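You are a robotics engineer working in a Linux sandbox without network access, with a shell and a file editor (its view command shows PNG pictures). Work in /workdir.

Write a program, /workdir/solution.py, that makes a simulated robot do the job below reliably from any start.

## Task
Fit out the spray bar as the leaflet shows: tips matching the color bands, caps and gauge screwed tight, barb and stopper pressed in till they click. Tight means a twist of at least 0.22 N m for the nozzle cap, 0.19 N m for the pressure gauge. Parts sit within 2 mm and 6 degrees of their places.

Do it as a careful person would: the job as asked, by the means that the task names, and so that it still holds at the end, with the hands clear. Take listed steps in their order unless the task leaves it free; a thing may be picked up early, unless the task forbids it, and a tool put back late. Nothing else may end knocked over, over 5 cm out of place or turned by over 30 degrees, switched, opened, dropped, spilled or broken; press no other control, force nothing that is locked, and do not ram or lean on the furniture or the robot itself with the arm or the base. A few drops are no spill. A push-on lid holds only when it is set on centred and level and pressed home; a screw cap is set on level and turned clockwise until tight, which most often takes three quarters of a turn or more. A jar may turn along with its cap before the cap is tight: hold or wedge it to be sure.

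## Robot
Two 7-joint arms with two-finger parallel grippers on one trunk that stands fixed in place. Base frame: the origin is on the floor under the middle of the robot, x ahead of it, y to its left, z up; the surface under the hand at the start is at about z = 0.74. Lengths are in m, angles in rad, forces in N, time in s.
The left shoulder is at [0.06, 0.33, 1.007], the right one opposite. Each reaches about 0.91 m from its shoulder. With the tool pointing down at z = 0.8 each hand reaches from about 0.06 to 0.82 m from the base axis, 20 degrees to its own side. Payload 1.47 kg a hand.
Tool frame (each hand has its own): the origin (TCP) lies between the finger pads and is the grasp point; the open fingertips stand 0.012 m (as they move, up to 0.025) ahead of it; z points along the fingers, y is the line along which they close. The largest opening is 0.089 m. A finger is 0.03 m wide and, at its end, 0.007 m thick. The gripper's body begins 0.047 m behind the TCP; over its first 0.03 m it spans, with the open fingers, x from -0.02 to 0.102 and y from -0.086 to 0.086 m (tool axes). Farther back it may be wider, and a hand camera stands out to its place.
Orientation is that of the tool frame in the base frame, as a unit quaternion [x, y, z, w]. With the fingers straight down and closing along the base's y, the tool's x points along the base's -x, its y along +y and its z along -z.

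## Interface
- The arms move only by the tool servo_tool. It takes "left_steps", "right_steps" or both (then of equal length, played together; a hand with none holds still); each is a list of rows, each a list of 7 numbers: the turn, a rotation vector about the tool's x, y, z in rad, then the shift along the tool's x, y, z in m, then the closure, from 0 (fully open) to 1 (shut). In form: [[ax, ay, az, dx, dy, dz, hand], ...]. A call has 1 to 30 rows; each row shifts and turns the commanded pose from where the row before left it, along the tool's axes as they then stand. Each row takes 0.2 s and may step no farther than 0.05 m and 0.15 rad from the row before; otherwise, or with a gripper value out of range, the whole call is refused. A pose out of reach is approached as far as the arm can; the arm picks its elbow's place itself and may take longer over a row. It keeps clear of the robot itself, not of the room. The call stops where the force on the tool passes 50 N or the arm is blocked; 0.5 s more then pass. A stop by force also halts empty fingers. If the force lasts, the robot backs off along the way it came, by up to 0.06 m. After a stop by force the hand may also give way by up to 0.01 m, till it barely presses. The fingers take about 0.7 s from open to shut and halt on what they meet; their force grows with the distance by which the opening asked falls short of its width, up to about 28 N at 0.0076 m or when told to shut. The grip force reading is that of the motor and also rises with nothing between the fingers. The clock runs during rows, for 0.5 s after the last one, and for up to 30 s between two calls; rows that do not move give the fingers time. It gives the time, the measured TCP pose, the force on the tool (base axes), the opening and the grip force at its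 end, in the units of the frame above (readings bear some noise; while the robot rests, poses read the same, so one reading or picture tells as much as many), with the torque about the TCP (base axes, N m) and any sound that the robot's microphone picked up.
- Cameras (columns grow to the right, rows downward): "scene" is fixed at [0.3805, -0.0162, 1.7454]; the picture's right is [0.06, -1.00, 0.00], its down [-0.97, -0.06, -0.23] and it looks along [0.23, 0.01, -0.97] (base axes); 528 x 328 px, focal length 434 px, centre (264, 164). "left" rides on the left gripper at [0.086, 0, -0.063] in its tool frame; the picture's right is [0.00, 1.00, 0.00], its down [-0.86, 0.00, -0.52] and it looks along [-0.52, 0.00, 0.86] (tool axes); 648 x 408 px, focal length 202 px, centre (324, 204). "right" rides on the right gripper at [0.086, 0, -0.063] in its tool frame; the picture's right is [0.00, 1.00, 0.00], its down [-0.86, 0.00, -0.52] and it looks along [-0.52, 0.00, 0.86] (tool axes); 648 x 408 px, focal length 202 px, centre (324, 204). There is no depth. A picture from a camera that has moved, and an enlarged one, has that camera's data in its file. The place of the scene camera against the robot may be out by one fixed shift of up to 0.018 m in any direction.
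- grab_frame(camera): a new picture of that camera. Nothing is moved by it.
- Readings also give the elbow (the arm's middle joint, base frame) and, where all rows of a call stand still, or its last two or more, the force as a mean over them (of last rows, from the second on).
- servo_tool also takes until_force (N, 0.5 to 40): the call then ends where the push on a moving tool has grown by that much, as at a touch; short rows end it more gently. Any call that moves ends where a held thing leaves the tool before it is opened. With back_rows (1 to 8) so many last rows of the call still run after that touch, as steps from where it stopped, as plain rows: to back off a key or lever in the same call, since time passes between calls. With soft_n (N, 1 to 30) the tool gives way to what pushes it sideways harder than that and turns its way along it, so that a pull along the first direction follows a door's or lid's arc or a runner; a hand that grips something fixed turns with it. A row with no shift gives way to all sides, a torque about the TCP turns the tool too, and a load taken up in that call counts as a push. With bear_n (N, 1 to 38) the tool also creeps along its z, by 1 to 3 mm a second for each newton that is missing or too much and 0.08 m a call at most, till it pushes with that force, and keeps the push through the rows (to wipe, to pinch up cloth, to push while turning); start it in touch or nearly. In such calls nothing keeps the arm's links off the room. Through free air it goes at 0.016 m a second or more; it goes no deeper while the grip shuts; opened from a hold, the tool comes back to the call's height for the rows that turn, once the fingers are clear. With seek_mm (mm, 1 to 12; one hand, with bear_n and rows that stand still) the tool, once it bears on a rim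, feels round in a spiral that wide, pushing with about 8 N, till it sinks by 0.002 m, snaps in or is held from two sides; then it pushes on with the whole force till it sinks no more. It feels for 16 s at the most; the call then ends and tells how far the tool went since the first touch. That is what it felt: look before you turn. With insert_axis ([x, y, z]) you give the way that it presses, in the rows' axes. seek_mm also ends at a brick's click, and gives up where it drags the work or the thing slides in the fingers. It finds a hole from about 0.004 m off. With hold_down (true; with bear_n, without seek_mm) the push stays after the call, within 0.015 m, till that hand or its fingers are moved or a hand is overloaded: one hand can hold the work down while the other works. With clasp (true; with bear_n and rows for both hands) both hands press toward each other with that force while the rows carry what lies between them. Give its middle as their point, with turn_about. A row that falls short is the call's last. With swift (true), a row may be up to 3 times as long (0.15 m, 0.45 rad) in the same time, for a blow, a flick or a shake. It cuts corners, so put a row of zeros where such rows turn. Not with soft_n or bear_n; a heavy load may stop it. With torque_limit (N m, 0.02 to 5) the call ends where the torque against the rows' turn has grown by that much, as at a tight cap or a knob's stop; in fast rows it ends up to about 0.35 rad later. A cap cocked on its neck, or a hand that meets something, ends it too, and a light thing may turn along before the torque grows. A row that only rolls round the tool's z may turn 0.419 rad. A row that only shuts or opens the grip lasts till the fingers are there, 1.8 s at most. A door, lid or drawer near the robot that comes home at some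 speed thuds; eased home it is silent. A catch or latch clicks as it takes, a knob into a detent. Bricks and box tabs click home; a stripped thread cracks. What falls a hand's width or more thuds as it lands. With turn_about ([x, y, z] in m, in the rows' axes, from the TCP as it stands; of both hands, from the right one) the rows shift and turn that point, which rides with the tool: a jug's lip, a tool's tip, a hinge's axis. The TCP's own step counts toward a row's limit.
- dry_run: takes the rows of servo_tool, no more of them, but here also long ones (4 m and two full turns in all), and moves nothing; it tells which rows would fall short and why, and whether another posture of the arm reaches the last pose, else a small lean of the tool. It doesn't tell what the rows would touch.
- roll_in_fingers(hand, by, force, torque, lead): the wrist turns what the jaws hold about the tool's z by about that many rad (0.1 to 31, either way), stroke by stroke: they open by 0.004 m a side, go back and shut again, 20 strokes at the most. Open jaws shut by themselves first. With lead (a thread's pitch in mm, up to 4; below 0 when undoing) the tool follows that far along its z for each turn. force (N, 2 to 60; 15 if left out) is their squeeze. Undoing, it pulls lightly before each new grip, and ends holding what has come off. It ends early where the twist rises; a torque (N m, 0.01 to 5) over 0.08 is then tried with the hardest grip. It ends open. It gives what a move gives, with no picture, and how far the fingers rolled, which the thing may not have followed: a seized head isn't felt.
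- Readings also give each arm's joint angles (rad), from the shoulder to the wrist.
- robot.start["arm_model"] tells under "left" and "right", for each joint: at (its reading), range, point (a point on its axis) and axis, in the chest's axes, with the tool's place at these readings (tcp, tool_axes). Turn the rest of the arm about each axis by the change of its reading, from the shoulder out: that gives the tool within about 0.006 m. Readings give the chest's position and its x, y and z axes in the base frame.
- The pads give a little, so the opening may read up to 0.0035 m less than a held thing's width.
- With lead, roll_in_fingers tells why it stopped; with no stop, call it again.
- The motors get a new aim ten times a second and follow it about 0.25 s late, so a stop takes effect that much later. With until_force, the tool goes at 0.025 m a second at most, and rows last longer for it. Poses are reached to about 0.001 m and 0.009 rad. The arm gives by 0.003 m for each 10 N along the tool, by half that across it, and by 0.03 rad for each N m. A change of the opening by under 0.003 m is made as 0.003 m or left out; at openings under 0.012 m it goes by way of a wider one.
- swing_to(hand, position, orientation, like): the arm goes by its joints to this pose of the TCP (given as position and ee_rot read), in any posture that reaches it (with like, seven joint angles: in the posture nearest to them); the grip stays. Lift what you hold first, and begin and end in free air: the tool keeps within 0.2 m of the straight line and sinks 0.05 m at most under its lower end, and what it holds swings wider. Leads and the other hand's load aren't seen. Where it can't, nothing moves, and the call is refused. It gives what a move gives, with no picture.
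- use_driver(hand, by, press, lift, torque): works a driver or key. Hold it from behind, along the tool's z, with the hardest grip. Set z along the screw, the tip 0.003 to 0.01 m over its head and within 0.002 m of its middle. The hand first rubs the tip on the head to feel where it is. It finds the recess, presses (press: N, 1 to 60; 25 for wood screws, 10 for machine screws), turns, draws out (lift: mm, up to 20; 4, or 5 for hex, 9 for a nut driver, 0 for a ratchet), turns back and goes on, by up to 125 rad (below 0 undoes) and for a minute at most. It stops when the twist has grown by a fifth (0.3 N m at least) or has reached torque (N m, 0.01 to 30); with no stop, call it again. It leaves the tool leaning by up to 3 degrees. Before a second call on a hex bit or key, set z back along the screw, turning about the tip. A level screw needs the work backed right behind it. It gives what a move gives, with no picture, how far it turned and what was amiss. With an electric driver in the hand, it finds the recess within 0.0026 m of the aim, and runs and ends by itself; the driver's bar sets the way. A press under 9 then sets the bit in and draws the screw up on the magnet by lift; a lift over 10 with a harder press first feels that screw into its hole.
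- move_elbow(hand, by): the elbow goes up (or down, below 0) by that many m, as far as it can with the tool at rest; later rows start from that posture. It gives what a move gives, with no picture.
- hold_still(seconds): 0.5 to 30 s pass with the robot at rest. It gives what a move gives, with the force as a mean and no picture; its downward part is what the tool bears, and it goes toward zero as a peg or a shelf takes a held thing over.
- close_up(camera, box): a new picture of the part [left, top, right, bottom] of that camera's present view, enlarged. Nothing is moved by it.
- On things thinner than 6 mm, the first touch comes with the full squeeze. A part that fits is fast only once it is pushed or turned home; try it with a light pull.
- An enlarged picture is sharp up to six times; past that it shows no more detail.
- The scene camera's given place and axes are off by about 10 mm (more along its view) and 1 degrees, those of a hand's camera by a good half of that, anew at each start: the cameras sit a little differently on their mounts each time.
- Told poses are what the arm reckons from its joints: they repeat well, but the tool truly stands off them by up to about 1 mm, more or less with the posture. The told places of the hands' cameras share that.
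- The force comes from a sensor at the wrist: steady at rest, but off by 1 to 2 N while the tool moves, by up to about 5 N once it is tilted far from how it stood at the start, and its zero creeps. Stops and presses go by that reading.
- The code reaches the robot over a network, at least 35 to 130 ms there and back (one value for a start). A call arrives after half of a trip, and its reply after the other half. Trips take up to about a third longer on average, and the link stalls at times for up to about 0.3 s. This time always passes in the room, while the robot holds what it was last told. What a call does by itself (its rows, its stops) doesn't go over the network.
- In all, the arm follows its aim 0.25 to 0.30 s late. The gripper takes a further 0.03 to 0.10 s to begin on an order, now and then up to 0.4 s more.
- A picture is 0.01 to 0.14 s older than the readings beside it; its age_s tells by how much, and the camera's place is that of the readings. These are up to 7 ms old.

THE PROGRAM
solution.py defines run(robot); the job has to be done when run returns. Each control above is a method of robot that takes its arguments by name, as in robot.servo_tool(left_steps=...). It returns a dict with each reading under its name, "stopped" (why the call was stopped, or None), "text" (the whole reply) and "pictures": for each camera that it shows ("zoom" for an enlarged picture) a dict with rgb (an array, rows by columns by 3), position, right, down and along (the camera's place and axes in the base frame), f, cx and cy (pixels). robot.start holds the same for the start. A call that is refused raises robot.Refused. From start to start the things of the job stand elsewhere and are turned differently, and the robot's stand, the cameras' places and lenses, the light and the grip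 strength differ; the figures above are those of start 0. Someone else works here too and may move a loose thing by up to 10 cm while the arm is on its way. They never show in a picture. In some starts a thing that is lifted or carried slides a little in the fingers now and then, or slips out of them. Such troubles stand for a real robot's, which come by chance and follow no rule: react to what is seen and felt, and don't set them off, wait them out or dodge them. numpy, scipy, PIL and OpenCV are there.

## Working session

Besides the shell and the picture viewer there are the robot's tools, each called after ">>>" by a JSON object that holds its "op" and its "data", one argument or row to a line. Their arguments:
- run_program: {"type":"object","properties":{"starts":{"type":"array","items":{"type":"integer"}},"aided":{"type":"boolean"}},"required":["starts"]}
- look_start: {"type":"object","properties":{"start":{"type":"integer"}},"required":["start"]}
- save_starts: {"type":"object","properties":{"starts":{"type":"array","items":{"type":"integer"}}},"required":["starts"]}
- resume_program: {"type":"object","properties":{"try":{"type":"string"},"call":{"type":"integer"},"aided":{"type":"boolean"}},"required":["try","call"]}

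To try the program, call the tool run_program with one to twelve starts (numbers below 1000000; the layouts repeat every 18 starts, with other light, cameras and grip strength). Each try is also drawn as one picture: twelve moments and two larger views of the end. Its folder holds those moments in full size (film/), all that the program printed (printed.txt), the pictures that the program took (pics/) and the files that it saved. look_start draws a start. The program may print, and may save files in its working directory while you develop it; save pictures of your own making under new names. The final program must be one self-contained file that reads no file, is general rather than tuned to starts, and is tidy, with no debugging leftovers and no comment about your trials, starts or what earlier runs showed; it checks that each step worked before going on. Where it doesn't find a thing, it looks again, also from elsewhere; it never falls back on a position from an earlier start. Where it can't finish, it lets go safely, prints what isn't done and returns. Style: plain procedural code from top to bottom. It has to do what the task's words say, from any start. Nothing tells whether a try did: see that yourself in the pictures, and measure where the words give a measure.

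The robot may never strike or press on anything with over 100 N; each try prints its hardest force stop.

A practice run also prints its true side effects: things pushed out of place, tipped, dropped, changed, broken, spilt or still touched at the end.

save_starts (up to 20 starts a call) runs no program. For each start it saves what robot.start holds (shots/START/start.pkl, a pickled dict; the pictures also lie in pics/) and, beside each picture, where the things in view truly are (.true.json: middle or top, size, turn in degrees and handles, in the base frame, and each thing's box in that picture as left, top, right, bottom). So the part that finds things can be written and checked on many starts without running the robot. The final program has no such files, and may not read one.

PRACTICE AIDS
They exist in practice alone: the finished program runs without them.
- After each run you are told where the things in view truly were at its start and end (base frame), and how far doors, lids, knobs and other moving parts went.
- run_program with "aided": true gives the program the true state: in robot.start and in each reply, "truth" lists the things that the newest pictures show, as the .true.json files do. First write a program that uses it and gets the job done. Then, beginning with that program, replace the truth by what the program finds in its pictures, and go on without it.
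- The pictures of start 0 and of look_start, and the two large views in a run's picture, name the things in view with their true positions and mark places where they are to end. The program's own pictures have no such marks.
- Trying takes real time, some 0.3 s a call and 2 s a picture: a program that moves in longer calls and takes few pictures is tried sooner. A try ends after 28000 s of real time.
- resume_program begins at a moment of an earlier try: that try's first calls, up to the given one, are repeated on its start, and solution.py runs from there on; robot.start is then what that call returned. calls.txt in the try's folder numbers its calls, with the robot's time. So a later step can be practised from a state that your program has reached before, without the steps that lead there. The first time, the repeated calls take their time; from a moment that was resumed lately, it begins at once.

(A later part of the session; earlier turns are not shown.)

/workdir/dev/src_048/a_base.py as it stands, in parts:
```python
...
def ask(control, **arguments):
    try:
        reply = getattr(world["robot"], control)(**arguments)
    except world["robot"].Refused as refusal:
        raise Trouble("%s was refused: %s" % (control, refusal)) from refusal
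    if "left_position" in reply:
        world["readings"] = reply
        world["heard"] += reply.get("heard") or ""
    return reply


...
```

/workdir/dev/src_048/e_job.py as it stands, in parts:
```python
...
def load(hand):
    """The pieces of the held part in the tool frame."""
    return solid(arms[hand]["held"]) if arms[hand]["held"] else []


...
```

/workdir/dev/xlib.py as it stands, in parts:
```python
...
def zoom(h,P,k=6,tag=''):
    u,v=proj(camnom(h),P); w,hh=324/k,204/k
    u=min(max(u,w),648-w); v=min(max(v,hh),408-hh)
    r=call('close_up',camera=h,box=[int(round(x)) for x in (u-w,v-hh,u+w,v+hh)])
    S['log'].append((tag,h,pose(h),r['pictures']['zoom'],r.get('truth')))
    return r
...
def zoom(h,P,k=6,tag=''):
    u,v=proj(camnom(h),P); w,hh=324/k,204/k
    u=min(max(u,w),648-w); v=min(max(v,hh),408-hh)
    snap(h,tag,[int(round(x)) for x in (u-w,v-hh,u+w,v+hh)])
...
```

View /workdir/v/a.png

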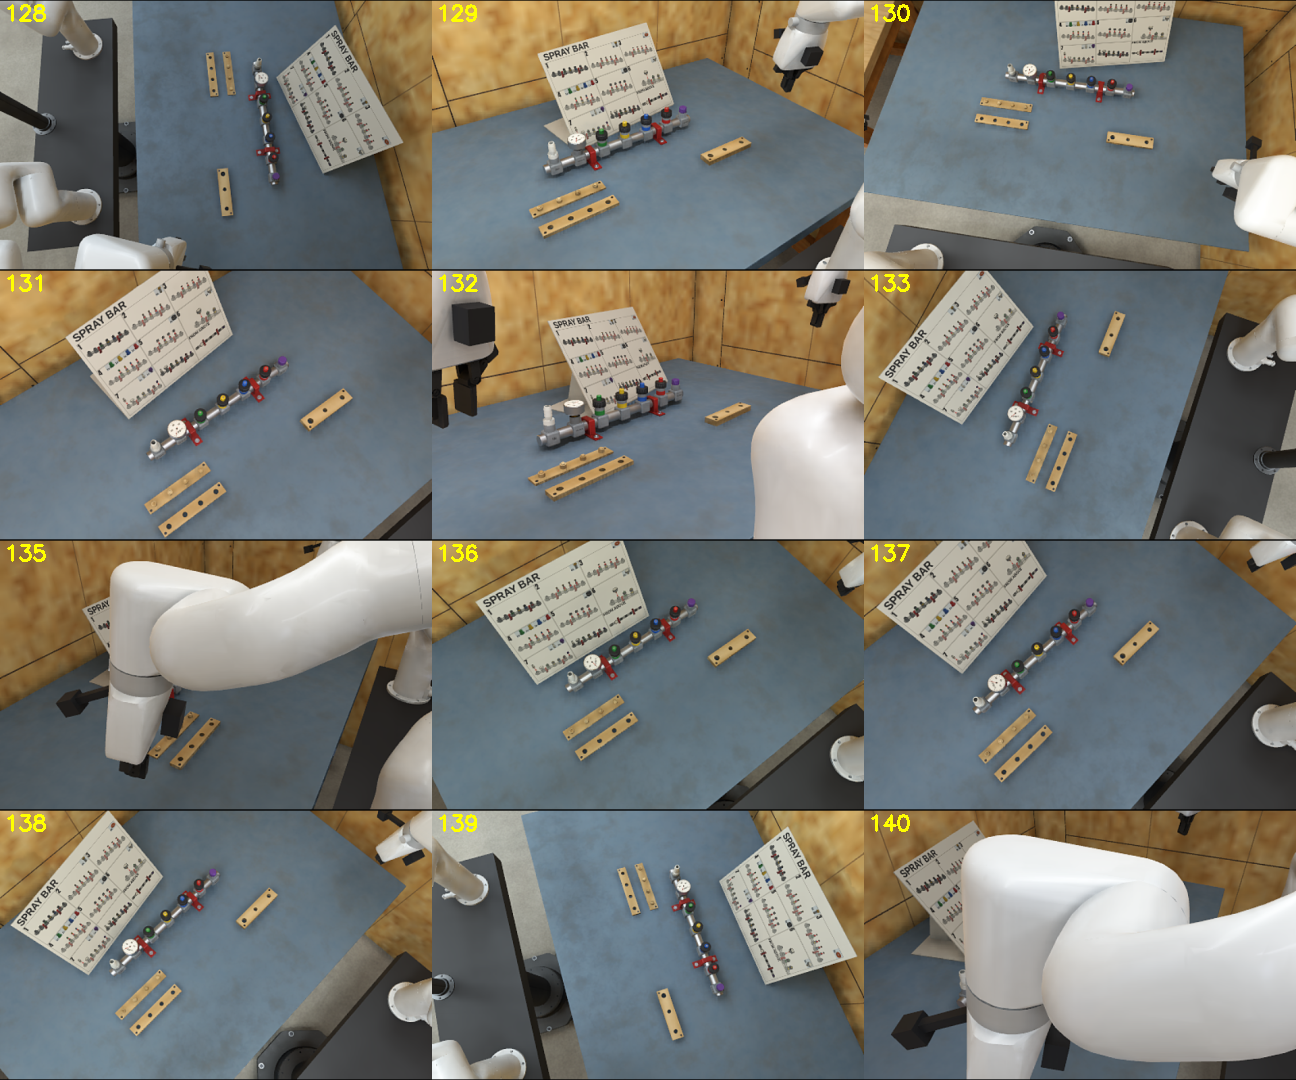

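```bash
cd /workdir && python3 - <<'EOF'
import cv2,glob,json,numpy as np,os,re
ims=[]
for s,g in ((135,(0.7,0.115,0.83)),(140,(0.75,0.165,0.83))):
    fs=sorted(glob.glob('runs/048_start%d/pics/*zoom.png'%s),key=lambda f:int(os.path.basename(f).split('_')[0]))
    got=[]
    for f in fs[::-1][:25]:
        j=json.load(open(f[:-3]+'json')); im=cv2.imread(f); h,w=im.shape[:2]
        d=np.array(g)-j['position']; z=d@j['along']; u=j['cx']+j['f']*(d@j['right'])/z; v=j['cy']+j['f']*(d@j['down'])/z
        if z>0 and -60<u<w+60 and -60<v<h+60:
            im=cv2.resize(im,(432,272),interpolation=cv2.INTER_AREA); cv2.putText(im,'%d %s of %d'%(s,os.path.basename(f)[:3],len(fs)),(4,20),0,0.6,(0,255,255),2); got.append(im)
    ims+=(got+[np.zeros((272,432,3),np.uint8)]*3)[:3]
cv2.imwrite('v/a.png',np.vstack([np.hstack(ims[i:i+3]) for i in range(0,6,3)]))
T={'cap':[],'gauge':[]}
for f in sorted(glob.glob('runs/0[34]*/notes.txt')):
    for l in open(f):
        if ' turn ' in l and ' True' in l:
            w=re.sub(r'\[.*?\]','',l).split(); i=w.index('True'); a=float(w[3]); T['gauge' if a>700 else 'cap'].append((float(w[i-1]),round(a),f[5:17]))
for k,v in T.items(): print(k,len(v),np.percentile([x[0] for x in v],[0,10,50,90,100]),sorted(v)[-8:])
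EOF
```

```text
cap 377 [0.17 0.24 0.31 0.4  0.53] [(0.45, 358, '030_start63/'), (0.45, 385, '039_start89/'), (0.46, 361, '030_start63/'), (0.47, 357, '036_start85/'), (0.51, 364, '044_start109'), (0.51, 383, '039_start93/'), (0.53, 358, '030_start63/'), (0.53, 364, '031_start73/')]
gauge 66 [0.21  0.285 0.34  0.405 0.75 ] [(0.38, 1157, '031_start74/'), (0.43, 1078, '039_start89/'), (0.48, 1084, '030_start60/'), (0.49, 1083, '031_start73/'), (0.6, 1078, '044_start105'), (0.68, 1079, '030_start54/'), (0.74, 1079, '044_start102'), (0.75, 1081, '039_start99/')]
```

View /workdir/v/a.png

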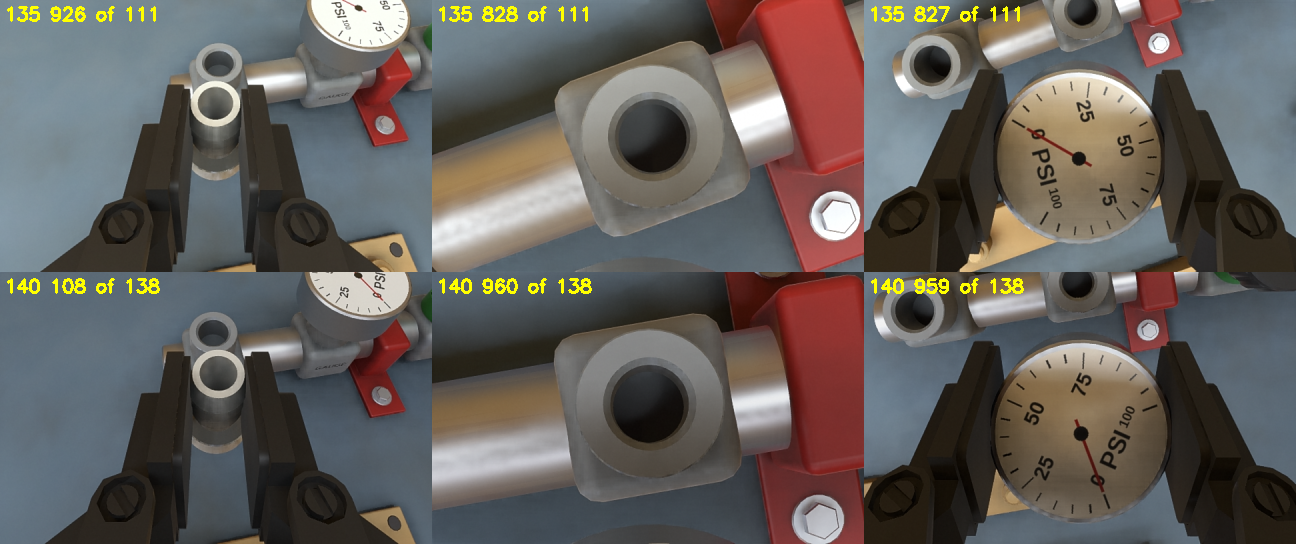

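```bash
cd /workdir && cat dev/lg.py | head -30; python3 - <<'EOF'
import sys,pickle,re,numpy as np
from scipy.spatial.transform import Rotation
for d in ('044_start102','039_start99','044_start105','044_start103','044_start104'):
    L=pickle.load(open('runs/%s/log.pkl'%d,'rb'))
    ls=[l for l in L['notes'] if ' turn ' in l and 'True' in l and float(l.split()[3])>700]
    n=int(ls[-1].split()[1]); print(d,ls[-1])
    for c,a,r in L['log'][n-9:n]:
        h='left' if 'left_steps' in a else 'right'
        rows=np.array(a[h+'_steps']); R=Rotation.from_quat(r[h+'_ee_rot']).as_matrix()
        print('  ',len(rows),'%.2f'%np.linalg.norm(rows[:,:3],axis=1).sum(),{k:v for k,v in a.items() if 'steps' not in k},'head %.1f'%np.degrees(np.arctan2(R[0,1],-R[1,1])),r[h+'_wrist_torque'],r[h+'_wrist_force'],(r['stopped'] or '')[:70],r.get('heard') or '')
EOF
```

```text
import pickle,glob,cv2,numpy as np,json,os,sys
def rundir(n):
    return sorted(glob.glob('/workdir/runs/%03d_*'%n))[0] if isinstance(n,int) else n
def load(n):
    d=rundir(n); L=pickle.load(open(d+'/log.pkl','rb'))
    fs=[f for f in sorted(glob.glob(d+'/pics/*.png'),key=lambda f:int(os.path.basename(f).split('_')[0])) if not os.path.basename(f).startswith('000_')]
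    n=sum(len(r['_pics']) for c,a,r in L['log']); fs=fs[len(fs)-n:] if n else fs
    L['files']=fs; L['dir']=d; L['k']=int(d.split('start')[-1].split('_')[0])
    return L
def view(L,i):
    v=dict(L['views'][i]); v['rgb']=cv2.imread(L['files'][v['n']])[...,::-1].astype(np.float32); return v
def bgr(v): return np.ascontiguousarray(np.clip(v['rgb'],0,255)[...,::-1].astype('u1'))
def truth(k):
    T={}
    for c in ('scene','left','right'):
        t=json.load(open('/workdir/shots/%d/pics/000_%s.true.json'%(k%18,c)))
        for e in (t if isinstance(t,list) else t['things']):
            p=e['centre']; T[(e['name'],tuple(p))]=e
    return list(T.values())
044_start102 1462 996 turn 1079.41 -5.2 11.89 [0.7, -1.6, 0.4] 0.74 True 
   2 0.03 {} head 4.7 [-0.15, 0.15, 0.12] [1.3, -0.1, 0.5]  
   2 0.03 {} head 2.9 [-0.18, 0.14, 0.15] [0.8, 0.0, 0.4]  
   2 0.03 {} head 0.9 [-0.15, 0.11, 0.17] [0.7, 0.1, 0.0]  
   2 0.03 {} head -1.2 [-0.16, 0.14, 0.21] [1.2, -0.1, -0.1]  
   2 0.03 {} head -3.2 [-0.12, 0.14, 0.21] [0.7, -0.6, 0.5]  
   2 0.03 {} head -5.3 [-0.1, 0.18, 0.26] [0.7, -1.0, 0.9]  
   2 0.03 {} head -7.3 [-0.06, 0.17, 0.27] [0.8, -0.9, 0.7]  
   2 0.03 {} head -8.5 [-0.07, 0.16, 0.63] [0.7, -1.6, 0.4]  
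   1 0.00 {} head -9.5 [-0.13, 0.11, -0.11] [0.6, 0.9, 0.3]  
039_start99 1209 835 turn 1080.75 -3.9 10.3 [-1.5, -0.6, -0.2] 0.75 True 
   7 0.70 {'torque_limit': 0.2} head -80.2 [0.02, -0.09, 0.02] [-2.8, 0.8, 0.2]  
   1 0.00 {} head -80.2 [-0.02, -0.04, 0.0] [-0.3, 0.5, 0.4]  
   18 2.10 {} head 39.6 [-0.01, -0.09, -0.02] [-0.6, 0.3, -0.1]  
   1 0.00 {} head 39.6 [0.02, -0.1, -0.01] [-0.5, 0.2, -0.4]  
   1 0.00 {} head 40.0 [-0.04, -0.09, -0.02] [-0.5, 0.7, 0.1]  
   7 0.69 {'torque_limit': 0.2} head 0.4 [-0.05, -0.09, 0.13] [-1.2, -0.5, 0.1]  
   7 0.70 {'torque_limit': 0.2} head -19.0 [-0.07, -0.14, -0.19] [-1.2, 0.8, -0.4] stopped in row 4 (left hand): the torque grew by the amount asked; the 
   2 0.03 {} head -19.3 [-0.05, -0.11, 0.75] [-1.5, -0.6, -0.2]  
   1 0.00 {} head -20.2 [-0.02, -0.07, 0.0] [-0.6, 0.4, 0.2]  
044_start105 1390 957 turn 1077.85 -4.0 10.72 [0.3, -0.3, 0.5] 0.6 True 
   7 0.70 {'torque_limit': 0.2} head -39.9 [0.06, 0.05, 0.03] [0.5, 2.9, 0.4]  
   1 0.00 {} head -39.9 [-0.01, -0.02, 0.0] [-0.2, 0.3, 0.3]  
   18 2.09 {} head 80.0 [-0.06, 0.01, 0.0] [-0.1, 0.4, 0.1]  
   1 0.00 {} head 80.1 [-0.05, -0.02, -0.02] [-0.3, 0.2, 0.4]  
   1 0.00 {} head 80.0 [-0.04, 0.04, 0.01] [0.1, 0.1, 0.2]  
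   7 0.70 {'torque_limit': 0.2} head 40.2 [0.11, -0.11, 0.13] [-0.5, 1.6, 0.2]  
   7 0.70 {'torque_limit': 0.2} head 23.8 [0.06, 0.11, -0.12] [-0.9, 0.9, 0.2] stopped in row 4 (right hand): the torque grew by the amount asked; th 
   2 0.03 {} head 23.3 [0.02, 0.08, 0.6] [0.3, -0.3, 0.5]  
   1 0.00 {} head 22.3 [-0.02, 0.04, 0.0] [0.1, 0.2, 0.2]  
044_start103 1378 969 turn 1057.38 -4.3 10.61 [-1.1, -1.1, -0.1] 0.34 True 
   7 0.66 {'torque_limit': 0.2} head 22.0 [0.15, -0.19, 0.12] [-3.8, 0.0, -0.2]  
   4 0.38 {'torque_limit': 0.2} head 0.7 [0.19, -0.17, 0.34] [-2.8, -1.3, -0.1]  
   1 0.00 {} head 0.1 [0.15, -0.21, 0.17] [-1.7, -1.6, -0.3]  
   9 1.05 {} head 60.2 [0.07, -0.18, -0.1] [-1.7, -0.9, -0.1]  
   1 0.00 {} head 60.2 [0.11, -0.19, -0.09] [-1.8, -1.1, -0.2]  
   1 0.00 {} head 60.2 [0.31, -0.06, -0.11] [-4.8, -3.3, 0.2]  
   7 0.67 {'torque_limit': 0.2} head 53.3 [0.08, -0.22, -0.33] [-2.6, -1.0, -0.2] stopped in row 3 (right hand): the torque grew by the amount asked; th 
   2 0.03 {} head 52.6 [0.12, -0.2, 0.26] [-1.1, -1.1, -0.1]  
   1 0.00 {} head 52.2 [0.11, -0.22, -0.08] [-1.9, -1.1, -0.2]  
044_start104 1286 853 turn 1081.45 -3.3 9.9 [0.1, 1.4, 0.9] 0.32 True 
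   7 0.70 {'torque_limit': 0.2} head -70.5 [0.1, -0.06, 0.06] [0.5, 3.2, 1.6]  
   1 0.00 {} head -70.5 [0.05, -0.08, 0.03] [-0.8, 0.4, 1.5]  
   18 2.10 {} head 49.6 [-0.01, 0.11, 0.03] [1.2, 0.3, -0.8]  
   1 0.00 {} head 49.6 [0.07, 0.1, 0.05] [1.2, -0.2, -0.9]  
   1 0.00 {} head 49.6 [0.07, 0.1, 0.07] [-1.6, -0.4, -0.1]  
   7 0.70 {'torque_limit': 0.2} head 9.9 [-0.07, 0.05, 0.15] [3.1, 2.6, 0.4]  
   7 0.70 {'torque_limit': 0.2} head -8.4 [-0.12, 0.16, -0.35] [1.2, 3.1, 0.9] stopped in row 5 (left hand): the torque grew by the amount asked; the 
   2 0.03 {} head -9.2 [-0.07, 0.05, 0.26] [0.1, 1.4, 0.9]  
   1 0.00 {} head -9.7 [-0.05, 0.08, -0.06] [0.3, 0.3, 0.8]  
```

>>> {"op": "run_program", "data": {
  "starts": [141,142,143,144,145,152,147,148,155,156,157,158]
}}

```text
start 141: the program ran to its end; ended at 1150 s after 798 calls; force stops 0; side effects: none; picture: runs/049_start141/film.png
truly, at the start (base frame, m): tip strainer middle [0.715, 0.205, 0.753], turned -153.0 degrees; tip gasket middle [0.59, 0.12, 0.757], turned -90.0 degrees; green spray tip middle [0.35, -0.053, 0.75], turned 31.0 degrees; tip strainer middle [0.607, -0.201, 0.753], turned 31.0 degrees; tip gasket middle [0.588, 0.053, 0.748], turned -91.0 degrees; yellow spray tip middle [0.513, -0.301, 0.75], turned -15.0 degrees; tip strainer middle [0.463, -0.17, 0.753], turned -76.0 degrees; tip gasket middle [0.59, 0.02, 0.757], turned -90.0 degrees; blue spray tip middle [0.668, -0.396, 0.75], turned 165.0 degrees; tip strainer middle [0.549, -0.074, 0.753], turned -33.0 degrees; tip gasket middle [0.59, -0.03, 0.757], turned -90.0 degrees; red spray tip middle [0.452, -0.025, 0.75], turned 79.0 degrees; nozzle cap middle [0.408, 0.188, 0.749], turned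 31.0 degrees; nozzle cap middle [0.618, -0.26, 0.749], turned 56.0 degrees; nozzle cap middle [0.407, -0.347, 0.749], turned 48.0 degrees; nozzle cap middle [0.604, -0.091, 0.749], turned -167.0 degrees
truly, at the end (base frame, m): tip strainer middle [0.7, -0.11, 0.799], turned -177.0 degrees; tip gasket middle [0.699, -0.11, 0.815], turned -110.0 degrees; green spray tip middle [0.7, -0.11, 0.827], turned 126.0 degrees; tip strainer middle [0.7, -0.335, 0.8], turned -16.0 degrees; tip gasket middle [0.7, -0.335, 0.815], turned 179.0 degrees; yellow spray tip middle [0.7, -0.185, 0.827], turned 84.0 degrees; tip strainer middle [0.7, -0.26, 0.8], turned 23.0 degrees; tip gasket middle [0.7, -0.185, 0.815], turned -108.0 degrees; blue spray tip middle [0.7, -0.26, 0.827], turned -175.0 degrees; tip strainer middle [0.7, -0.185, 0.8], turned -31.0 degrees; tip gasket middle [0.7, -0.26, 0.815], turned -109.0 degrees; red spray tip middle [0.7, -0.335, 0.827], turned 121.0 degrees; nozzle cap middle [0.7, -0.11, 0.816], turned -12.0 degrees; nozzle cap middle [0.618, -0.26, 0.749], turned 56.0 degrees; nozzle cap middle [0.7, -0.185, 0.816], turned -102.0 degrees; nozzle cap middle [0.632, -0.228, 0.749], turned -9.0 degrees
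The cap is tight: 0.42 N m after 377 degrees.
The cap is not fitted yet: the right arm stopped on its way: stopped in row 12 (right hand): the held thing left the tool; the commanded pose is now the measured one.
The cap is tight: 0.32 N m after 367 degrees.
No cap was found within reach.
Not fitted: cap, cap, gauge, barb, stopper

start 142: the program ran to its end; ended at 1710 s after 1091 calls; force stops 0; side effects: none; picture: runs/049_start142/film.png
truly, at the start (base frame, m): tip strainer middle [0.525, 0.132, 0.753], turned -14.0 degrees; tip gasket middle [0.64, 0.22, 0.757], turned -90.0 degrees; green spray tip middle [0.623, -0.326, 0.75], turned -102.0 degrees; tip strainer middle [0.685, 0.309, 0.753], turned 158.0 degrees; tip gasket middle [0.64, 0.17, 0.757], turned -90.0 degrees; yellow spray tip middle [0.77, 0.18, 0.75], turned 150.0 degrees; tip strainer middle [0.436, 0.134, 0.753], turned 77.0 degrees; tip gasket middle [0.64, 0.12, 0.757], turned -90.0 degrees; blue spray tip middle [0.676, -0.127, 0.75], turned 174.0 degrees; tip strainer middle [0.715, -0.055, 0.753], turned 5.0 degrees; tip gasket middle [0.64, 0.07, 0.757], turned -90.0 degrees; red spray tip middle [0.697, 0.063, 0.75], turned -134.0 degrees; nozzle cap middle [0.633, -0.04, 0.749], turned -170.0 degrees; nozzle cap middle [0.607, -0.112, 0.749], turned -162.0 degrees; nozzle cap middle [0.504, -0.173, 0.749], turned -135.0 degrees; nozzle cap middle [0.57, -0.179, 0.749], turned -67.0 degrees
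truly, at the end (base frame, m): tip strainer middle [0.75, -0.16, 0.799], turned -49.0 degrees; green spray tip middle [0.75, -0.01, 0.827], turned -125.0 degrees; tip strainer middle [0.75, -0.01, 0.8], turned 128.0 degrees; tip gasket middle [0.75, -0.085, 0.815], turned -105.0 degrees; yellow spray tip middle [0.75, -0.085, 0.827], turned -151.0 degrees; tip strainer middle [0.75, -0.085, 0.8], turned 53.0 degrees; blue spray tip middle [0.75, -0.16, 0.827], turned 162.0 degrees; tip strainer middle [0.75, -0.235, 0.8], turned -7.0 degrees; red spray tip middle [0.75, -0.235, 0.827], turned -137.0 degrees; nozzle cap middle [0.75, -0.01, 0.816], turned 180.0 degrees; nozzle cap middle [0.75, -0.085, 0.816], turned -165.0 degrees; nozzle cap middle [0.75, -0.16, 0.816], turned -60.0 degrees; nozzle cap middle [0.75, -0.235, 0.816], turned -17.0 degrees; hose barb middle [0.75, 0.135, 0.817], turned 149.0 degrees; flush stopper middle [0.75, -0.3, 0.804], turned -91.0 degrees; pressure gauge middle [0.75, 0.065, 0.812], turned -32.0 degrees
The yellow tip is not fitted yet: the left arm stopped on its way: stopped in row 27 (left hand): the held thing left the tool; the commanded pose is now the measured one.
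The cap is tight: 0.30 N m after 372 degrees.
The cap is tight: 0.29 N m after 380 degrees.
The cap is tight: 0.42 N m after 358 degrees.
The cap is tight: 0.30 N m after 372 degrees.
The gauge is tight: 0.29 N m after 1068 degrees.
The barb has clicked home.
The stopper has clicked home.
All parts are fitted.

start 143: the program ran to its end; ended at 1431 s after 991 calls; force stops 0; side effects: none; picture: runs/049_start143/film.png
truly, at the start (base frame, m): tip strainer middle [0.557, -0.009, 0.753], turned -10.0 degrees; tip gasket middle [0.59, 0.32, 0.757], turned -90.0 degrees; green spray tip middle [0.547, -0.054, 0.75], turned 44.0 degrees; tip strainer middle [0.505, -0.052, 0.753], turned 80.0 degrees; tip gasket middle [0.59, 0.27, 0.757], turned -90.0 degrees; yellow spray tip middle [0.57, -0.108, 0.75], turned -5.0 degrees; tip strainer middle [0.524, 0.407, 0.753], turned 84.0 degrees; tip gasket middle [0.59, 0.22, 0.757], turned -90.0 degrees; blue spray tip middle [0.452, 0.082, 0.75], turned 88.0 degrees; tip strainer middle [0.467, 0.378, 0.753], turned -153.0 degrees; tip gasket middle [0.59, 0.17, 0.757], turned -90.0 degrees; red spray tip middle [0.397, -0.014, 0.75], turned -142.0 degrees; nozzle cap middle [0.751, 0.23, 0.749], turned -100.0 degrees; nozzle cap middle [0.671, 0.364, 0.749], turned -16.0 degrees; nozzle cap middle [0.635, 0.08, 0.749], turned -99.0 degrees; nozzle cap middle [0.493, -0.111, 0.749], turned -6.0 degrees
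truly, at the end (base frame, m): tip strainer middle [0.7, -0.06, 0.8], turned -2.0 degrees; tip gasket middle [0.7, 0.09, 0.815], turned -54.0 degrees; green spray tip middle [0.7, 0.09, 0.827], turned 83.0 degrees; tip strainer middle [0.7, -0.135, 0.8], turned 120.0 degrees; tip gasket middle [0.7, 0.015, 0.815], turned -117.0 degrees; yellow spray tip middle [0.7, 0.015, 0.827], turned 44.0 degrees; tip strainer middle [0.7, 0.09, 0.8], turned 144.0 degrees; tip gasket middle [0.7, -0.06, 0.815], turned -123.0 degrees; blue spray tip middle [0.7, -0.06, 0.827], turned 25.0 degrees; tip strainer middle [0.7, 0.015, 0.8], turned 164.0 degrees; tip gasket middle [0.701, -0.135, 0.815], turned -112.0 degrees; red spray tip middle [0.7, -0.135, 0.827], turned -69.0 degrees; nozzle cap middle [0.7, 0.015, 0.816], turned -121.0 degrees; nozzle cap middle [0.7, 0.09, 0.816], turned -36.0 degrees; nozzle cap middle [0.7, -0.06, 0.816], turned -109.0 degrees; nozzle cap middle [0.7, -0.135, 0.816], turned 3.0 degrees
The cap is tight: 0.29 N m after 362 degrees.
The cap is tight: 0.28 N m after 382 degrees.
The cap is tight: 0.30 N m after 366 degrees.
The cap is tight: 0.35 N m after 373 degrees.
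The gauge is tight: 0.30 N m after 1065 degrees.
The barb has clicked home.
The stopper has clicked home.
All parts are fitted.

start 144: the program ran to its end; ended at 1521 s after 1058 calls; force stops 0; side effects: none; picture: runs/049_start144/film.png
truly, at the start (base frame, m): tip strainer middle [0.646, 0.282, 0.753], turned 162.0 degrees; tip gasket middle [0.59, 0.32, 0.757], turned -90.0 degrees; green spray tip middle [0.619, 0.116, 0.75], turned -31.0 degrees; tip strainer middle [0.475, 0.124, 0.753], turned 178.0 degrees; tip gasket middle [0.59, 0.27, 0.757], turned -90.0 degrees; yellow spray tip middle [0.655, -0.155, 0.75], turned -9.0 degrees; tip strainer middle [0.589, -0.012, 0.753], turned 110.0 degrees; tip gasket middle [0.59, 0.22, 0.757], turned -90.0 degrees; blue spray tip middle [0.609, -0.277, 0.75], turned -86.0 degrees; tip strainer middle [0.393, 0.159, 0.753], turned 21.0 degrees; tip gasket middle [0.59, 0.17, 0.757], turned -90.0 degrees; red spray tip middle [0.551, 0.058, 0.75], turned 166.0 degrees; nozzle cap middle [0.575, -0.066, 0.749], turned -137.0 degrees; nozzle cap middle [0.66, 0.033, 0.749], turned -124.0 degrees; nozzle cap middle [0.74, -0.181, 0.749], turned -105.0 degrees; nozzle cap middle [0.414, -0.31, 0.749], turned 156.0 degrees
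truly, at the end (base frame, m): tip strainer middle [0.7, 0.09, 0.8], turned 141.0 degrees; tip gasket middle [0.7, 0.09, 0.815], turned -58.0 degrees; green spray tip middle [0.7, 0.09, 0.827], turned -44.0 degrees; tip strainer middle [0.7, -0.06, 0.8], turned 138.0 degrees; tip gasket middle [0.701, 0.015, 0.815], turned -114.0 degrees; yellow spray tip middle [0.7, 0.015, 0.827], turned 10.0 degrees; tip strainer middle [0.7, -0.135, 0.8], turned 98.0 degrees; tip gasket middle [0.7, -0.06, 0.815], turned -123.0 degrees; blue spray tip middle [0.7, -0.06, 0.827], turned -118.0 degrees; tip strainer middle [0.7, 0.015, 0.8], turned 1.0 degrees; tip gasket middle [0.7, -0.135, 0.815], turned -110.0 degrees; red spray tip middle [0.7, -0.135, 0.827], turned 144.0 degrees; nozzle cap middle [0.7, 0.015, 0.816], turned -138.0 degrees; nozzle cap middle [0.7, 0.09, 0.816], turned -95.0 degrees; nozzle cap middle [0.7, -0.135, 0.816], turned -86.0 degrees; nozzle cap middle [0.7, -0.06, 0.816], turned -176.0 degrees
The cap is tight: 0.29 N m after 366 degrees.
The cap is tight: 0.31 N m after 364 degrees.
The cap is tight: 0.39 N m after 381 degrees.
The cap is tight: 0.35 N m after 366 degrees.
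The gauge is tight: 0.35 N m after 1081 degrees.
The barb has clicked home.
The stopper has clicked home.
All parts are fitted.

start 145: the program ran to its end; ended at 1584 s after 1068 calls; force stops 0; side effects: none; picture: runs/049_start145/film.png
truly, at the start (base frame, m): tip strainer middle [0.46, 0.206, 0.753], turned -135.0 degrees; tip gasket middle [0.59, 0.27, 0.757], turned -90.0 degrees; green spray tip middle [0.668, -0.299, 0.75], turned 133.0 degrees; tip strainer middle [0.455, 0.393, 0.753], turned -94.0 degrees; tip gasket middle [0.59, 0.22, 0.757], turned -90.0 degrees; yellow spray tip middle [0.596, -0.002, 0.75], turned -78.0 degrees; tip strainer middle [0.443, 0.025, 0.753], turned -95.0 degrees; tip gasket middle [0.587, 0.145, 0.748], turned -94.0 degrees; blue spray tip middle [0.485, 0.022, 0.75], turned 100.0 degrees; tip strainer middle [0.603, -0.179, 0.753], turned 138.0 degrees; tip gasket middle [0.59, 0.12, 0.757], turned -90.0 degrees; red spray tip middle [0.627, -0.284, 0.75], turned -70.0 degrees; nozzle cap middle [0.735, -0.22, 0.749], turned -162.0 degrees; nozzle cap middle [0.67, 0.281, 0.749], turned 33.0 degrees; nozzle cap middle [0.38, -0.194, 0.749], turned -102.0 degrees; nozzle cap middle [0.47, -0.055, 0.749], turned -165.0 degrees
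truly, at the end (base frame, m): tip strainer middle [0.7, 0.04, 0.8], turned -153.0 degrees; tip gasket middle [0.701, 0.04, 0.815], turned -112.0 degrees; green spray tip middle [0.7, 0.04, 0.827], turned -89.0 degrees; tip strainer middle [0.7, -0.185, 0.799], turned 156.0 degrees; tip gasket middle [0.7, -0.035, 0.815], turned -121.0 degrees; yellow spray tip middle [0.7, -0.035, 0.827], turned -89.0 degrees; tip strainer middle [0.7, -0.035, 0.8], turned -56.0 degrees; tip gasket middle [0.7, -0.11, 0.815], turned -157.0 degrees; blue spray tip middle [0.7, -0.11, 0.827], turned 129.0 degrees; tip strainer middle [0.7, -0.11, 0.799], turned -179.0 degrees; tip gasket middle [0.7, -0.185, 0.815], turned -120.0 degrees; red spray tip middle [0.7, -0.185, 0.827], turned -34.0 degrees; nozzle cap middle [0.7, -0.185, 0.816], turned 24.0 degrees; nozzle cap middle [0.7, 0.04, 0.816], turned 13.0 degrees; nozzle cap middle [0.7, -0.11, 0.816], turned -77.0 degrees; nozzle cap middle [0.7, -0.035, 0.816], turned -114.0 degrees
The strainer is not fitted yet: the strainer is not where it was seen.
The cap is tight: 0.38 N m after 372 degrees.
The cap is tight: 0.29 N m after 370 degrees.
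The cap is tight: 0.39 N m after 363 degrees.
The cap is tight: 0.29 N m after 364 degrees.
The gauge is tight: 0.37 N m after 1126 degrees.
The barb has clicked home.
The stopper has clicked home.
All parts are fitted.

start 152: the program ran to its end; ended at 2409 s after 1609 calls; force stops 0; side effects: none; picture: runs/049_start152/film.png
truly, at the start (base frame, m): tip strainer middle [0.47, 0.239, 0.753], turned 96.0 degrees; tip gasket middle [0.64, 0.27, 0.757], turned -90.0 degrees; green spray tip middle [0.472, 0.113, 0.75], turned 144.0 degrees; tip strainer middle [0.665, -0.031, 0.753], turned -53.0 degrees; tip gasket middle [0.64, 0.22, 0.757], turned -90.0 degrees; yellow spray tip middle [0.512, 0.059, 0.75], turned -19.0 degrees; tip strainer middle [0.797, -0.01, 0.753], turned 180.0 degrees; tip gasket middle [0.64, 0.17, 0.757], turned -90.0 degrees; blue spray tip middle [0.621, -0.093, 0.75], turned 109.0 degrees; tip strainer middle [0.705, -0.128, 0.753], turned -31.0 degrees; tip gasket middle [0.64, 0.12, 0.757], turned -90.0 degrees; red spray tip middle [0.385, 0.096, 0.75], turned 26.0 degrees; nozzle cap middle [0.689, 0.04, 0.749], turned -127.0 degrees; nozzle cap middle [0.716, -0.019, 0.749], turned 95.0 degrees; nozzle cap middle [0.644, -0.265, 0.749], turned -51.0 degrees; nozzle cap middle [0.627, 0.028, 0.749], turned -59.0 degrees
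truly, at the end (base frame, m): tip strainer middle [0.75, 0.04, 0.8], turned 90.0 degrees; green spray tip middle [0.75, 0.04, 0.827], turned 122.0 degrees; tip strainer middle [0.75, -0.035, 0.8], turned -61.0 degrees; yellow spray tip middle [0.75, -0.035, 0.827], turned -40.0 degrees; tip strainer middle [0.75, -0.185, 0.8], turned -137.0 degrees; blue spray tip middle [0.75, -0.11, 0.827], turned 106.0 degrees; tip strainer middle [0.75, -0.11, 0.8], turned -13.0 degrees; red spray tip middle [0.75, -0.185, 0.827], turned 35.0 degrees; nozzle cap middle [0.75, 0.04, 0.816], turned -128.0 degrees; nozzle cap middle [0.75, -0.185, 0.816], turned 104.0 degrees; nozzle cap middle [0.75, -0.11, 0.816], turned -42.0 degrees; nozzle cap middle [0.75, -0.035, 0.816], turned -64.0 degrees; hose barb middle [0.75, 0.185, 0.817], turned 150.0 degrees; flush stopper middle [0.75, -0.25, 0.804], turned -158.0 degrees; pressure gauge middle [0.75, 0.115, 0.812], turned -142.0 degrees
The strainer is not fitted yet: the right arm stopped on its way: stopped in row 13 (right hand): the held thing left the tool; the commanded pose is now the measured one.
The cap is tight: 0.29 N m after 380 degrees.
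The cap is tight: 0.29 N m after 370 degrees.
The cap is tight: 0.32 N m after 382 degrees.
The cap is tight: 0.37 N m after 372 degrees.
The gauge is tight: 0.33 N m after 1118 degrees.
The barb has clicked home.
The stopper has clicked home.
All parts are fitted.

start 147: the program ran to its end; ended at 1567 s after 1044 calls; force stops 1, the hardest at 50 N; side effects: none; picture: runs/049_start147/film.png
truly, at the start (base frame, m): tip strainer middle [0.44, 0.059, 0.753], turned 179.0 degrees; tip gasket middle [0.59, 0.12, 0.757], turned -90.0 degrees; green spray tip middle [0.635, -0.416, 0.75], turned -43.0 degrees; tip strainer middle [0.58, -0.141, 0.753], turned 83.0 degrees; tip gasket middle [0.595, 0.087, 0.748], turned -89.0 degrees; yellow spray tip middle [0.37, -0.054, 0.75], turned 148.0 degrees; tip strainer middle [0.649, -0.216, 0.753], turned 147.0 degrees; tip gasket middle [0.59, 0.02, 0.757], turned -90.0 degrees; blue spray tip middle [0.662, -0.124, 0.75], turned 64.0 degrees; tip strainer middle [0.437, -0.361, 0.753], turned -60.0 degrees; tip gasket middle [0.591, -0.043, 0.753], turned -102.0 degrees; red spray tip middle [0.449, -0.178, 0.75], turned 133.0 degrees; nozzle cap middle [0.732, 0.137, 0.749], turned 24.0 degrees; nozzle cap middle [0.657, -0.363, 0.749], turned -63.0 degrees; nozzle cap middle [0.678, -0.519, 0.749], turned -93.0 degrees; nozzle cap middle [0.519, -0.175, 0.749], turned -166.0 degrees
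truly, at the end (base frame, m): tip strainer middle [0.7, -0.11, 0.8], turned 99.0 degrees; tip gasket middle [0.7, -0.11, 0.815], turned -110.0 degrees; green spray tip middle [0.7, -0.11, 0.827], turned -14.0 degrees; tip strainer middle [0.7, -0.185, 0.8], turned 80.0 degrees; tip gasket middle [0.7, -0.185, 0.815], turned -149.0 degrees; yellow spray tip middle [0.7, -0.185, 0.827], turned -132.0 degrees; tip strainer middle [0.7, -0.26, 0.8], turned 158.0 degrees; tip gasket middle [0.701, -0.26, 0.815], turned -109.0 degrees; blue spray tip middle [0.7, -0.26, 0.827], turned 59.0 degrees; tip strainer middle [0.7, -0.335, 0.799], turned 171.0 degrees; red spray tip middle [0.7, -0.335, 0.827], turned -140.0 degrees; nozzle cap middle [0.7, -0.11, 0.816], turned 11.0 degrees; nozzle cap middle [0.7, -0.26, 0.816], turned -56.0 degrees; nozzle cap middle [0.7, -0.335, 0.816], turned -76.0 degrees; nozzle cap middle [0.7, -0.185, 0.816], turned -98.0 degrees; hose barb middle [0.7, 0.035, 0.817], turned -22.0 degrees
The cap is tight: 0.34 N m after 365 degrees.
The cap is tight: 0.32 N m after 363 degrees.
The cap is tight: 0.32 N m after 359 degrees.
The cap is tight: 0.35 N m after 363 degrees.
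The gauge is tight: 0.29 N m after 1131 degrees.
The barb is not fitted yet: the left arm stopped on its way: stopped in row 18 (left hand): the held thing left the tool; the commanded pose is now the measured one.
The barb has clicked home.
The stopper has clicked home.
All parts are fitted.

start 148: the program ran to its end; ended at 1720 s after 1188 calls; force stops 0; side effects: none; picture: runs/049_start148/film.png
truly, at the start (base frame, m): tip strainer middle [0.728, 0.3, 0.753], turned 90.0 degrees; tip gasket middle [0.64, 0.27, 0.757], turned -90.0 degrees; green spray tip middle [0.699, 0.12, 0.75], turned 131.0 degrees; tip strainer middle [0.696, -0.008, 0.753], turned 94.0 degrees; tip gasket middle [0.64, 0.22, 0.757], turned -90.0 degrees; yellow spray tip middle [0.696, 0.226, 0.75], turned -102.0 degrees; tip strainer middle [0.423, 0.302, 0.753], turned 77.0 degrees; tip gasket middle [0.64, 0.17, 0.757], turned -90.0 degrees; blue spray tip middle [0.658, -0.095, 0.75], turned -37.0 degrees; tip strainer middle [0.575, 0.044, 0.753], turned 90.0 degrees; tip gasket middle [0.64, 0.12, 0.757], turned -90.0 degrees; red spray tip middle [0.677, 0.059, 0.75], turned 92.0 degrees; nozzle cap middle [0.429, 0.053, 0.749], turned -101.0 degrees; nozzle cap middle [0.516, 0.005, 0.749], turned 83.0 degrees; nozzle cap middle [0.49, -0.313, 0.749], turned -86.0 degrees; nozzle cap middle [0.605, -0.082, 0.749], turned 45.0 degrees
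truly, at the end (base frame, m): tip strainer middle [0.75, -0.035, 0.8], turned 62.0 degrees; green spray tip middle [0.75, 0.04, 0.827], turned 149.0 degrees; tip strainer middle [0.75, -0.11, 0.799], turned 97.0 degrees; tip gasket middle [0.75, -0.035, 0.815], turned -108.0 degrees; yellow spray tip middle [0.75, -0.035, 0.827], turned -123.0 degrees; tip strainer middle [0.75, 0.04, 0.8], turned 43.0 degrees; tip gasket middle [0.751, -0.11, 0.815], turned -103.0 degrees; blue spray tip middle [0.75, -0.11, 0.827], turned -29.0 degrees; tip strainer middle [0.75, -0.185, 0.8], turned 24.0 degrees; red spray tip middle [0.75, -0.185, 0.827], turned 70.0 degrees; nozzle cap middle [0.75, 0.04, 0.816], turned -63.0 degrees; nozzle cap middle [0.75, -0.035, 0.816], turned 32.0 degrees; nozzle cap middle [0.75, -0.185, 0.816], turned 173.0 degrees; nozzle cap middle [0.75, -0.11, 0.816], turned 42.0 degrees; hose barb middle [0.75, 0.185, 0.817], turned -97.0 degrees; flush stopper middle [0.75, -0.25, 0.804], turned 52.0 degrees
The strainer is not fitted yet: the right arm stopped on its way: stopped in row 11 (right hand): the held thing left the tool; the commanded pose is now the measured one.
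The cap is tight: 0.31 N m after 360 degrees.
The cap is tight: 0.37 N m after 364 degrees.
The cap is tight: 0.36 N m after 360 degrees.
The cap is tight: 0.35 N m after 364 degrees.
The gauge is tight: 0.33 N m after 1091 degrees.
The barb has clicked home.
The stopper is not fitted yet: the jaws did not shut on the stopper.
The stopper has clicked home.
All parts are fitted.

start 155: the program ran to its end; ended at 1531 s after 1033 calls; force stops 0; side effects: none; picture: runs/049_start155/film.png
truly, at the start (base frame, m): tip strainer middle [0.795, 0.074, 0.753], turned 107.0 degrees; tip gasket middle [0.59, 0.32, 0.757], turned -90.0 degrees; green spray tip middle [0.64, 0.248, 0.75], turned 41.0 degrees; tip strainer middle [0.367, 0.166, 0.753], turned 13.0 degrees; tip gasket middle [0.586, 0.293, 0.748], turned -82.0 degrees; yellow spray tip middle [0.361, 0.075, 0.75], turned 153.0 degrees; tip strainer middle [0.401, 0.292, 0.753], turned -95.0 degrees; blue spray tip middle [0.495, -0.032, 0.75], turned -100.0 degrees; tip strainer middle [0.646, 0.185, 0.753], turned -36.0 degrees; tip gasket middle [0.59, 0.17, 0.757], turned -90.0 degrees; red spray tip middle [0.621, -0.021, 0.75], turned -172.0 degrees; nozzle cap middle [0.574, -0.115, 0.749], turned 80.0 degrees; nozzle cap middle [0.628, -0.226, 0.749], turned -103.0 degrees; nozzle cap middle [0.616, -0.365, 0.749], turned 129.0 degrees; nozzle cap middle [0.613, -0.285, 0.749], turned -100.0 degrees; hose barb middle [0.467, -0.151, 0.752], turned -97.0 degrees
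truly, at the end (base frame, m): tip gasket middle [0.7, 0.09, 0.815], turned -58.0 degrees; green spray tip middle [0.7, 0.09, 0.827], turned 27.0 degrees; tip strainer middle [0.7, -0.06, 0.8], turned -29.0 degrees; tip gasket middle [0.7, 0.015, 0.815], turned 165.0 degrees; yellow spray tip middle [0.7, 0.015, 0.827], turned 40.0 degrees; tip strainer middle [0.7, 0.09, 0.799], turned -122.0 degrees; blue spray tip middle [0.7, -0.06, 0.827], turned -64.0 degrees; tip strainer middle [0.7, 0.015, 0.8], turned -53.0 degrees; tip gasket middle [0.699, -0.135, 0.815], turned -111.0 degrees; red spray tip middle [0.7, -0.135, 0.827], turned 174.0 degrees; nozzle cap middle [0.7, 0.09, 0.816], turned 97.0 degrees; nozzle cap middle [0.7, 0.015, 0.816], turned -83.0 degrees; nozzle cap middle [0.7, -0.135, 0.816], turned 108.0 degrees; nozzle cap middle [0.7, -0.06, 0.816], turned -41.0 degrees; hose barb middle [0.7, 0.235, 0.817], turned -159.0 degrees; flush stopper middle [0.7, -0.2, 0.804], turned 179.0 degrees
The cap is tight: 0.32 N m after 378 degrees.
The cap is tight: 0.38 N m after 377 degrees.
The cap is tight: 0.36 N m after 360 degrees.
The cap is tight: 0.31 N m after 383 degrees.
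The gauge is tight: 0.32 N m after 1066 degrees.
The barb has clicked home.
The stopper has clicked home.
All parts are fitted.

start 156: the program ran to its end; ended at 1702 s after 1134 calls; force stops 0; side effects: none; picture: runs/049_start156/film.png
truly, at the start (base frame, m): tip strainer middle [0.768, 0.416, 0.753], turned -150.0 degrees; tip gasket middle [0.69, 0.32, 0.757], turned -89.0 degrees; green spray tip middle [0.606, 0.069, 0.75], turned -104.0 degrees; tip strainer middle [0.763, 0.288, 0.753], turned -106.0 degrees; tip gasket middle [0.69, 0.27, 0.757], turned -90.0 degrees; yellow spray tip middle [0.779, 0.062, 0.75], turned 36.0 degrees; tip strainer middle [0.672, 0.06, 0.753], turned -120.0 degrees; tip gasket middle [0.69, 0.22, 0.757], turned -90.0 degrees; blue spray tip middle [0.445, -0.189, 0.75], turned 155.0 degrees; tip strainer middle [0.737, 0.369, 0.753], turned -34.0 degrees; tip gasket middle [0.69, 0.17, 0.757], turned -90.0 degrees; red spray tip middle [0.618, -0.067, 0.75], turned 141.0 degrees; nozzle cap middle [0.713, -0.219, 0.749], turned -31.0 degrees; nozzle cap middle [0.446, 0.164, 0.749], turned 85.0 degrees; nozzle cap middle [0.49, -0.069, 0.749], turned -76.0 degrees; nozzle cap middle [0.702, -0.049, 0.749], turned 153.0 degrees
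truly, at the end (base frame, m): tip strainer middle [0.8, 0.09, 0.8], turned -177.0 degrees; tip gasket middle [0.8, 0.09, 0.815], turned -111.0 degrees; green spray tip middle [0.8, 0.09, 0.827], turned -96.0 degrees; tip strainer middle [0.8, -0.06, 0.8], turned -136.0 degrees; tip gasket middle [0.8, 0.015, 0.815], turned -97.0 degrees; yellow spray tip middle [0.8, 0.015, 0.827], turned 6.0 degrees; tip strainer middle [0.8, -0.135, 0.8], turned -146.0 degrees; tip gasket middle [0.8, -0.06, 0.815], turned -107.0 degrees; blue spray tip middle [0.8, -0.06, 0.827], turned 174.0 degrees; tip strainer middle [0.8, 0.015, 0.8], turned -53.0 degrees; tip gasket middle [0.8, -0.135, 0.815], turned -122.0 degrees; red spray tip middle [0.8, -0.135, 0.827], turned 119.0 degrees; nozzle cap middle [0.8, -0.135, 0.816], turned -51.0 degrees; nozzle cap middle [0.8, 0.09, 0.816], turned -113.0 degrees; nozzle cap middle [0.8, -0.06, 0.816], turned -18.0 degrees; nozzle cap middle [0.8, 0.015, 0.816], turned 163.0 degrees
The cap is not fitted yet: the left arm stopped on its way: stopped in row 7 (left hand): the held thing left the tool; the commanded pose is now the measured one.
The cap is tight: 0.35 N m after 364 degrees.
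The cap is tight: 0.29 N m after 373 degrees.
The cap is tight: 0.35 N m after 364 degrees.
The cap is tight: 0.35 N m after 376 degrees.
The gauge is tight: 0.34 N m after 1131 degrees.
The barb is not fitted yet: the left arm stopped on its way: stopped in row 6 (left hand): the held thing left the tool; the commanded pose is now the measured one.
The barb has clicked home.
The stopper has clicked home.
All parts are fitted.

start 157: the program ran to its end; ended at 1708 s after 1125 calls; force stops 0; side effects: none; picture: runs/049_start157/film.png
truly, at the start (base frame, m): tip strainer middle [0.51, 0.1, 0.753], turned 54.0 degrees; tip gasket middle [0.689, 0.207, 0.753], turned -86.0 degrees; green spray tip middle [0.524, -0.115, 0.75], turned -122.0 degrees; tip strainer middle [0.63, 0.02, 0.753], turned -141.0 degrees; tip gasket middle [0.69, 0.17, 0.757], turned -90.0 degrees; yellow spray tip middle [0.74, 0.128, 0.75], turned 48.0 degrees; tip strainer middle [0.729, -0.075, 0.753], turned 151.0 degrees; tip gasket middle [0.69, 0.12, 0.757], turned -90.0 degrees; blue spray tip middle [0.562, 0.016, 0.75], turned 85.0 degrees; tip strainer middle [0.556, 0.096, 0.753], turned 13.0 degrees; tip gasket middle [0.69, 0.07, 0.757], turned -90.0 degrees; red spray tip middle [0.419, 0.165, 0.75], turned -114.0 degrees; nozzle cap middle [0.698, -0.012, 0.749], turned -77.0 degrees; nozzle cap middle [0.549, -0.317, 0.749], turned 45.0 degrees; nozzle cap middle [0.639, -0.194, 0.749], turned 168.0 degrees; nozzle cap middle [0.505, -0.199, 0.749], turned 149.0 degrees
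truly, at the end (base frame, m): tip strainer middle [0.8, -0.01, 0.8], turned 22.0 degrees; tip gasket middle [0.8, -0.235, 0.815], turned -156.0 degrees; green spray tip middle [0.8, -0.01, 0.827], turned -102.0 degrees; tip strainer middle [0.8, -0.16, 0.8], turned -170.0 degrees; tip gasket middle [0.801, -0.01, 0.815], turned -111.0 degrees; yellow spray tip middle [0.8, -0.085, 0.827], turned 36.0 degrees; tip strainer middle [0.8, -0.235, 0.799], turned 149.0 degrees; tip gasket middle [0.801, -0.085, 0.815], turned -111.0 degrees; blue spray tip middle [0.8, -0.16, 0.827], turned 64.0 degrees; tip strainer middle [0.8, -0.085, 0.8], turned -10.0 degrees; tip gasket middle [0.801, -0.16, 0.815], turned -107.0 degrees; red spray tip middle [0.8, -0.235, 0.827], turned -156.0 degrees; nozzle cap middle [0.8, -0.01, 0.816], turned -89.0 degrees; nozzle cap middle [0.8, -0.235, 0.816], turned -29.0 degrees; nozzle cap middle [0.8, -0.085, 0.816], turned 179.0 degrees; nozzle cap middle [0.8, -0.16, 0.816], turned -130.0 degrees
The strainer is not fitted yet: the strainer is not where it was seen.
The cap is tight: 0.42 N m after 364 degrees.
The cap is tight: 0.34 N m after 376 degrees.
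The cap is tight: 0.29 N m after 366 degrees.
The cap is tight: 0.34 N m after 359 degrees.
The gauge is tight: 0.30 N m after 1050 degrees.
The barb has clicked home.
The stopper has clicked home.
All parts are fitted.

start 158: the program ran to its end; ended at 1592 s after 1078 calls; force stops 0; side effects: none; picture: runs/049_start158/film.png
truly, at the start (base frame, m): tip strainer middle [0.636, 0.093, 0.753], turned -50.0 degrees; tip gasket middle [0.632, 0.337, 0.748], turned -85.0 degrees; green spray tip middle [0.632, -0.152, 0.75], turned 104.0 degrees; tip strainer middle [0.6, 0.037, 0.753], turned 7.0 degrees; tip gasket middle [0.64, 0.27, 0.757], turned -90.0 degrees; yellow spray tip middle [0.476, -0.002, 0.75], turned -14.0 degrees; tip strainer middle [0.711, 0.227, 0.753], turned -160.0 degrees; tip gasket middle [0.64, 0.22, 0.757], turned -90.0 degrees; blue spray tip middle [0.555, -0.355, 0.75], turned -87.0 degrees; tip strainer middle [0.487, 0.143, 0.753], turned -19.0 degrees; tip gasket middle [0.64, 0.17, 0.757], turned -90.0 degrees; red spray tip middle [0.417, -0.118, 0.75], turned -36.0 degrees; nozzle cap middle [0.579, 0.091, 0.749], turned 51.0 degrees; nozzle cap middle [0.716, -0.214, 0.749], turned -31.0 degrees; nozzle cap middle [0.649, -0.298, 0.749], turned -118.0 degrees; nozzle cap middle [0.71, 0.005, 0.749], turned -140.0 degrees
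truly, at the end (base frame, m): tip strainer middle [0.75, -0.06, 0.799], turned -64.0 degrees; tip gasket middle [0.751, 0.09, 0.815], turned 145.0 degrees; green spray tip middle [0.75, 0.09, 0.827], turned 112.0 degrees; tip strainer middle [0.75, -0.135, 0.799], turned -9.0 degrees; tip gasket middle [0.75, 0.015, 0.815], turned -100.0 degrees; yellow spray tip middle [0.75, 0.015, 0.827], turned 35.0 degrees; tip strainer middle [0.75, 0.09, 0.8], turned 177.0 degrees; tip gasket middle [0.75, -0.06, 0.815], turned -108.0 degrees; blue spray tip middle [0.75, -0.06, 0.827], turned -138.0 degrees; tip strainer middle [0.75, 0.015, 0.799], turned -39.0 degrees; tip gasket middle [0.751, -0.135, 0.815], turned -112.0 degrees; red spray tip middle [0.75, -0.135, 0.827], turned 60.0 degrees; nozzle cap middle [0.75, 0.09, 0.816], turned 52.0 degrees; nozzle cap middle [0.75, -0.06, 0.816], turned -25.0 degrees; nozzle cap middle [0.75, -0.135, 0.816], turned -100.0 degrees; nozzle cap middle [0.75, 0.015, 0.816], turned -160.0 degrees
The cap is tight: 0.29 N m after 366 degrees.
The cap is tight: 0.40 N m after 367 degrees.
The cap is tight: 0.39 N m after 362 degrees.
The cap is tight: 0.41 N m after 376 degrees.
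The gauge is tight: 0.36 N m after 1082 degrees.
The barb has clicked home.
The stopper is not fitted yet: the stopper is not where it was seen.
The stopper has clicked home.
All parts are fitted.
```

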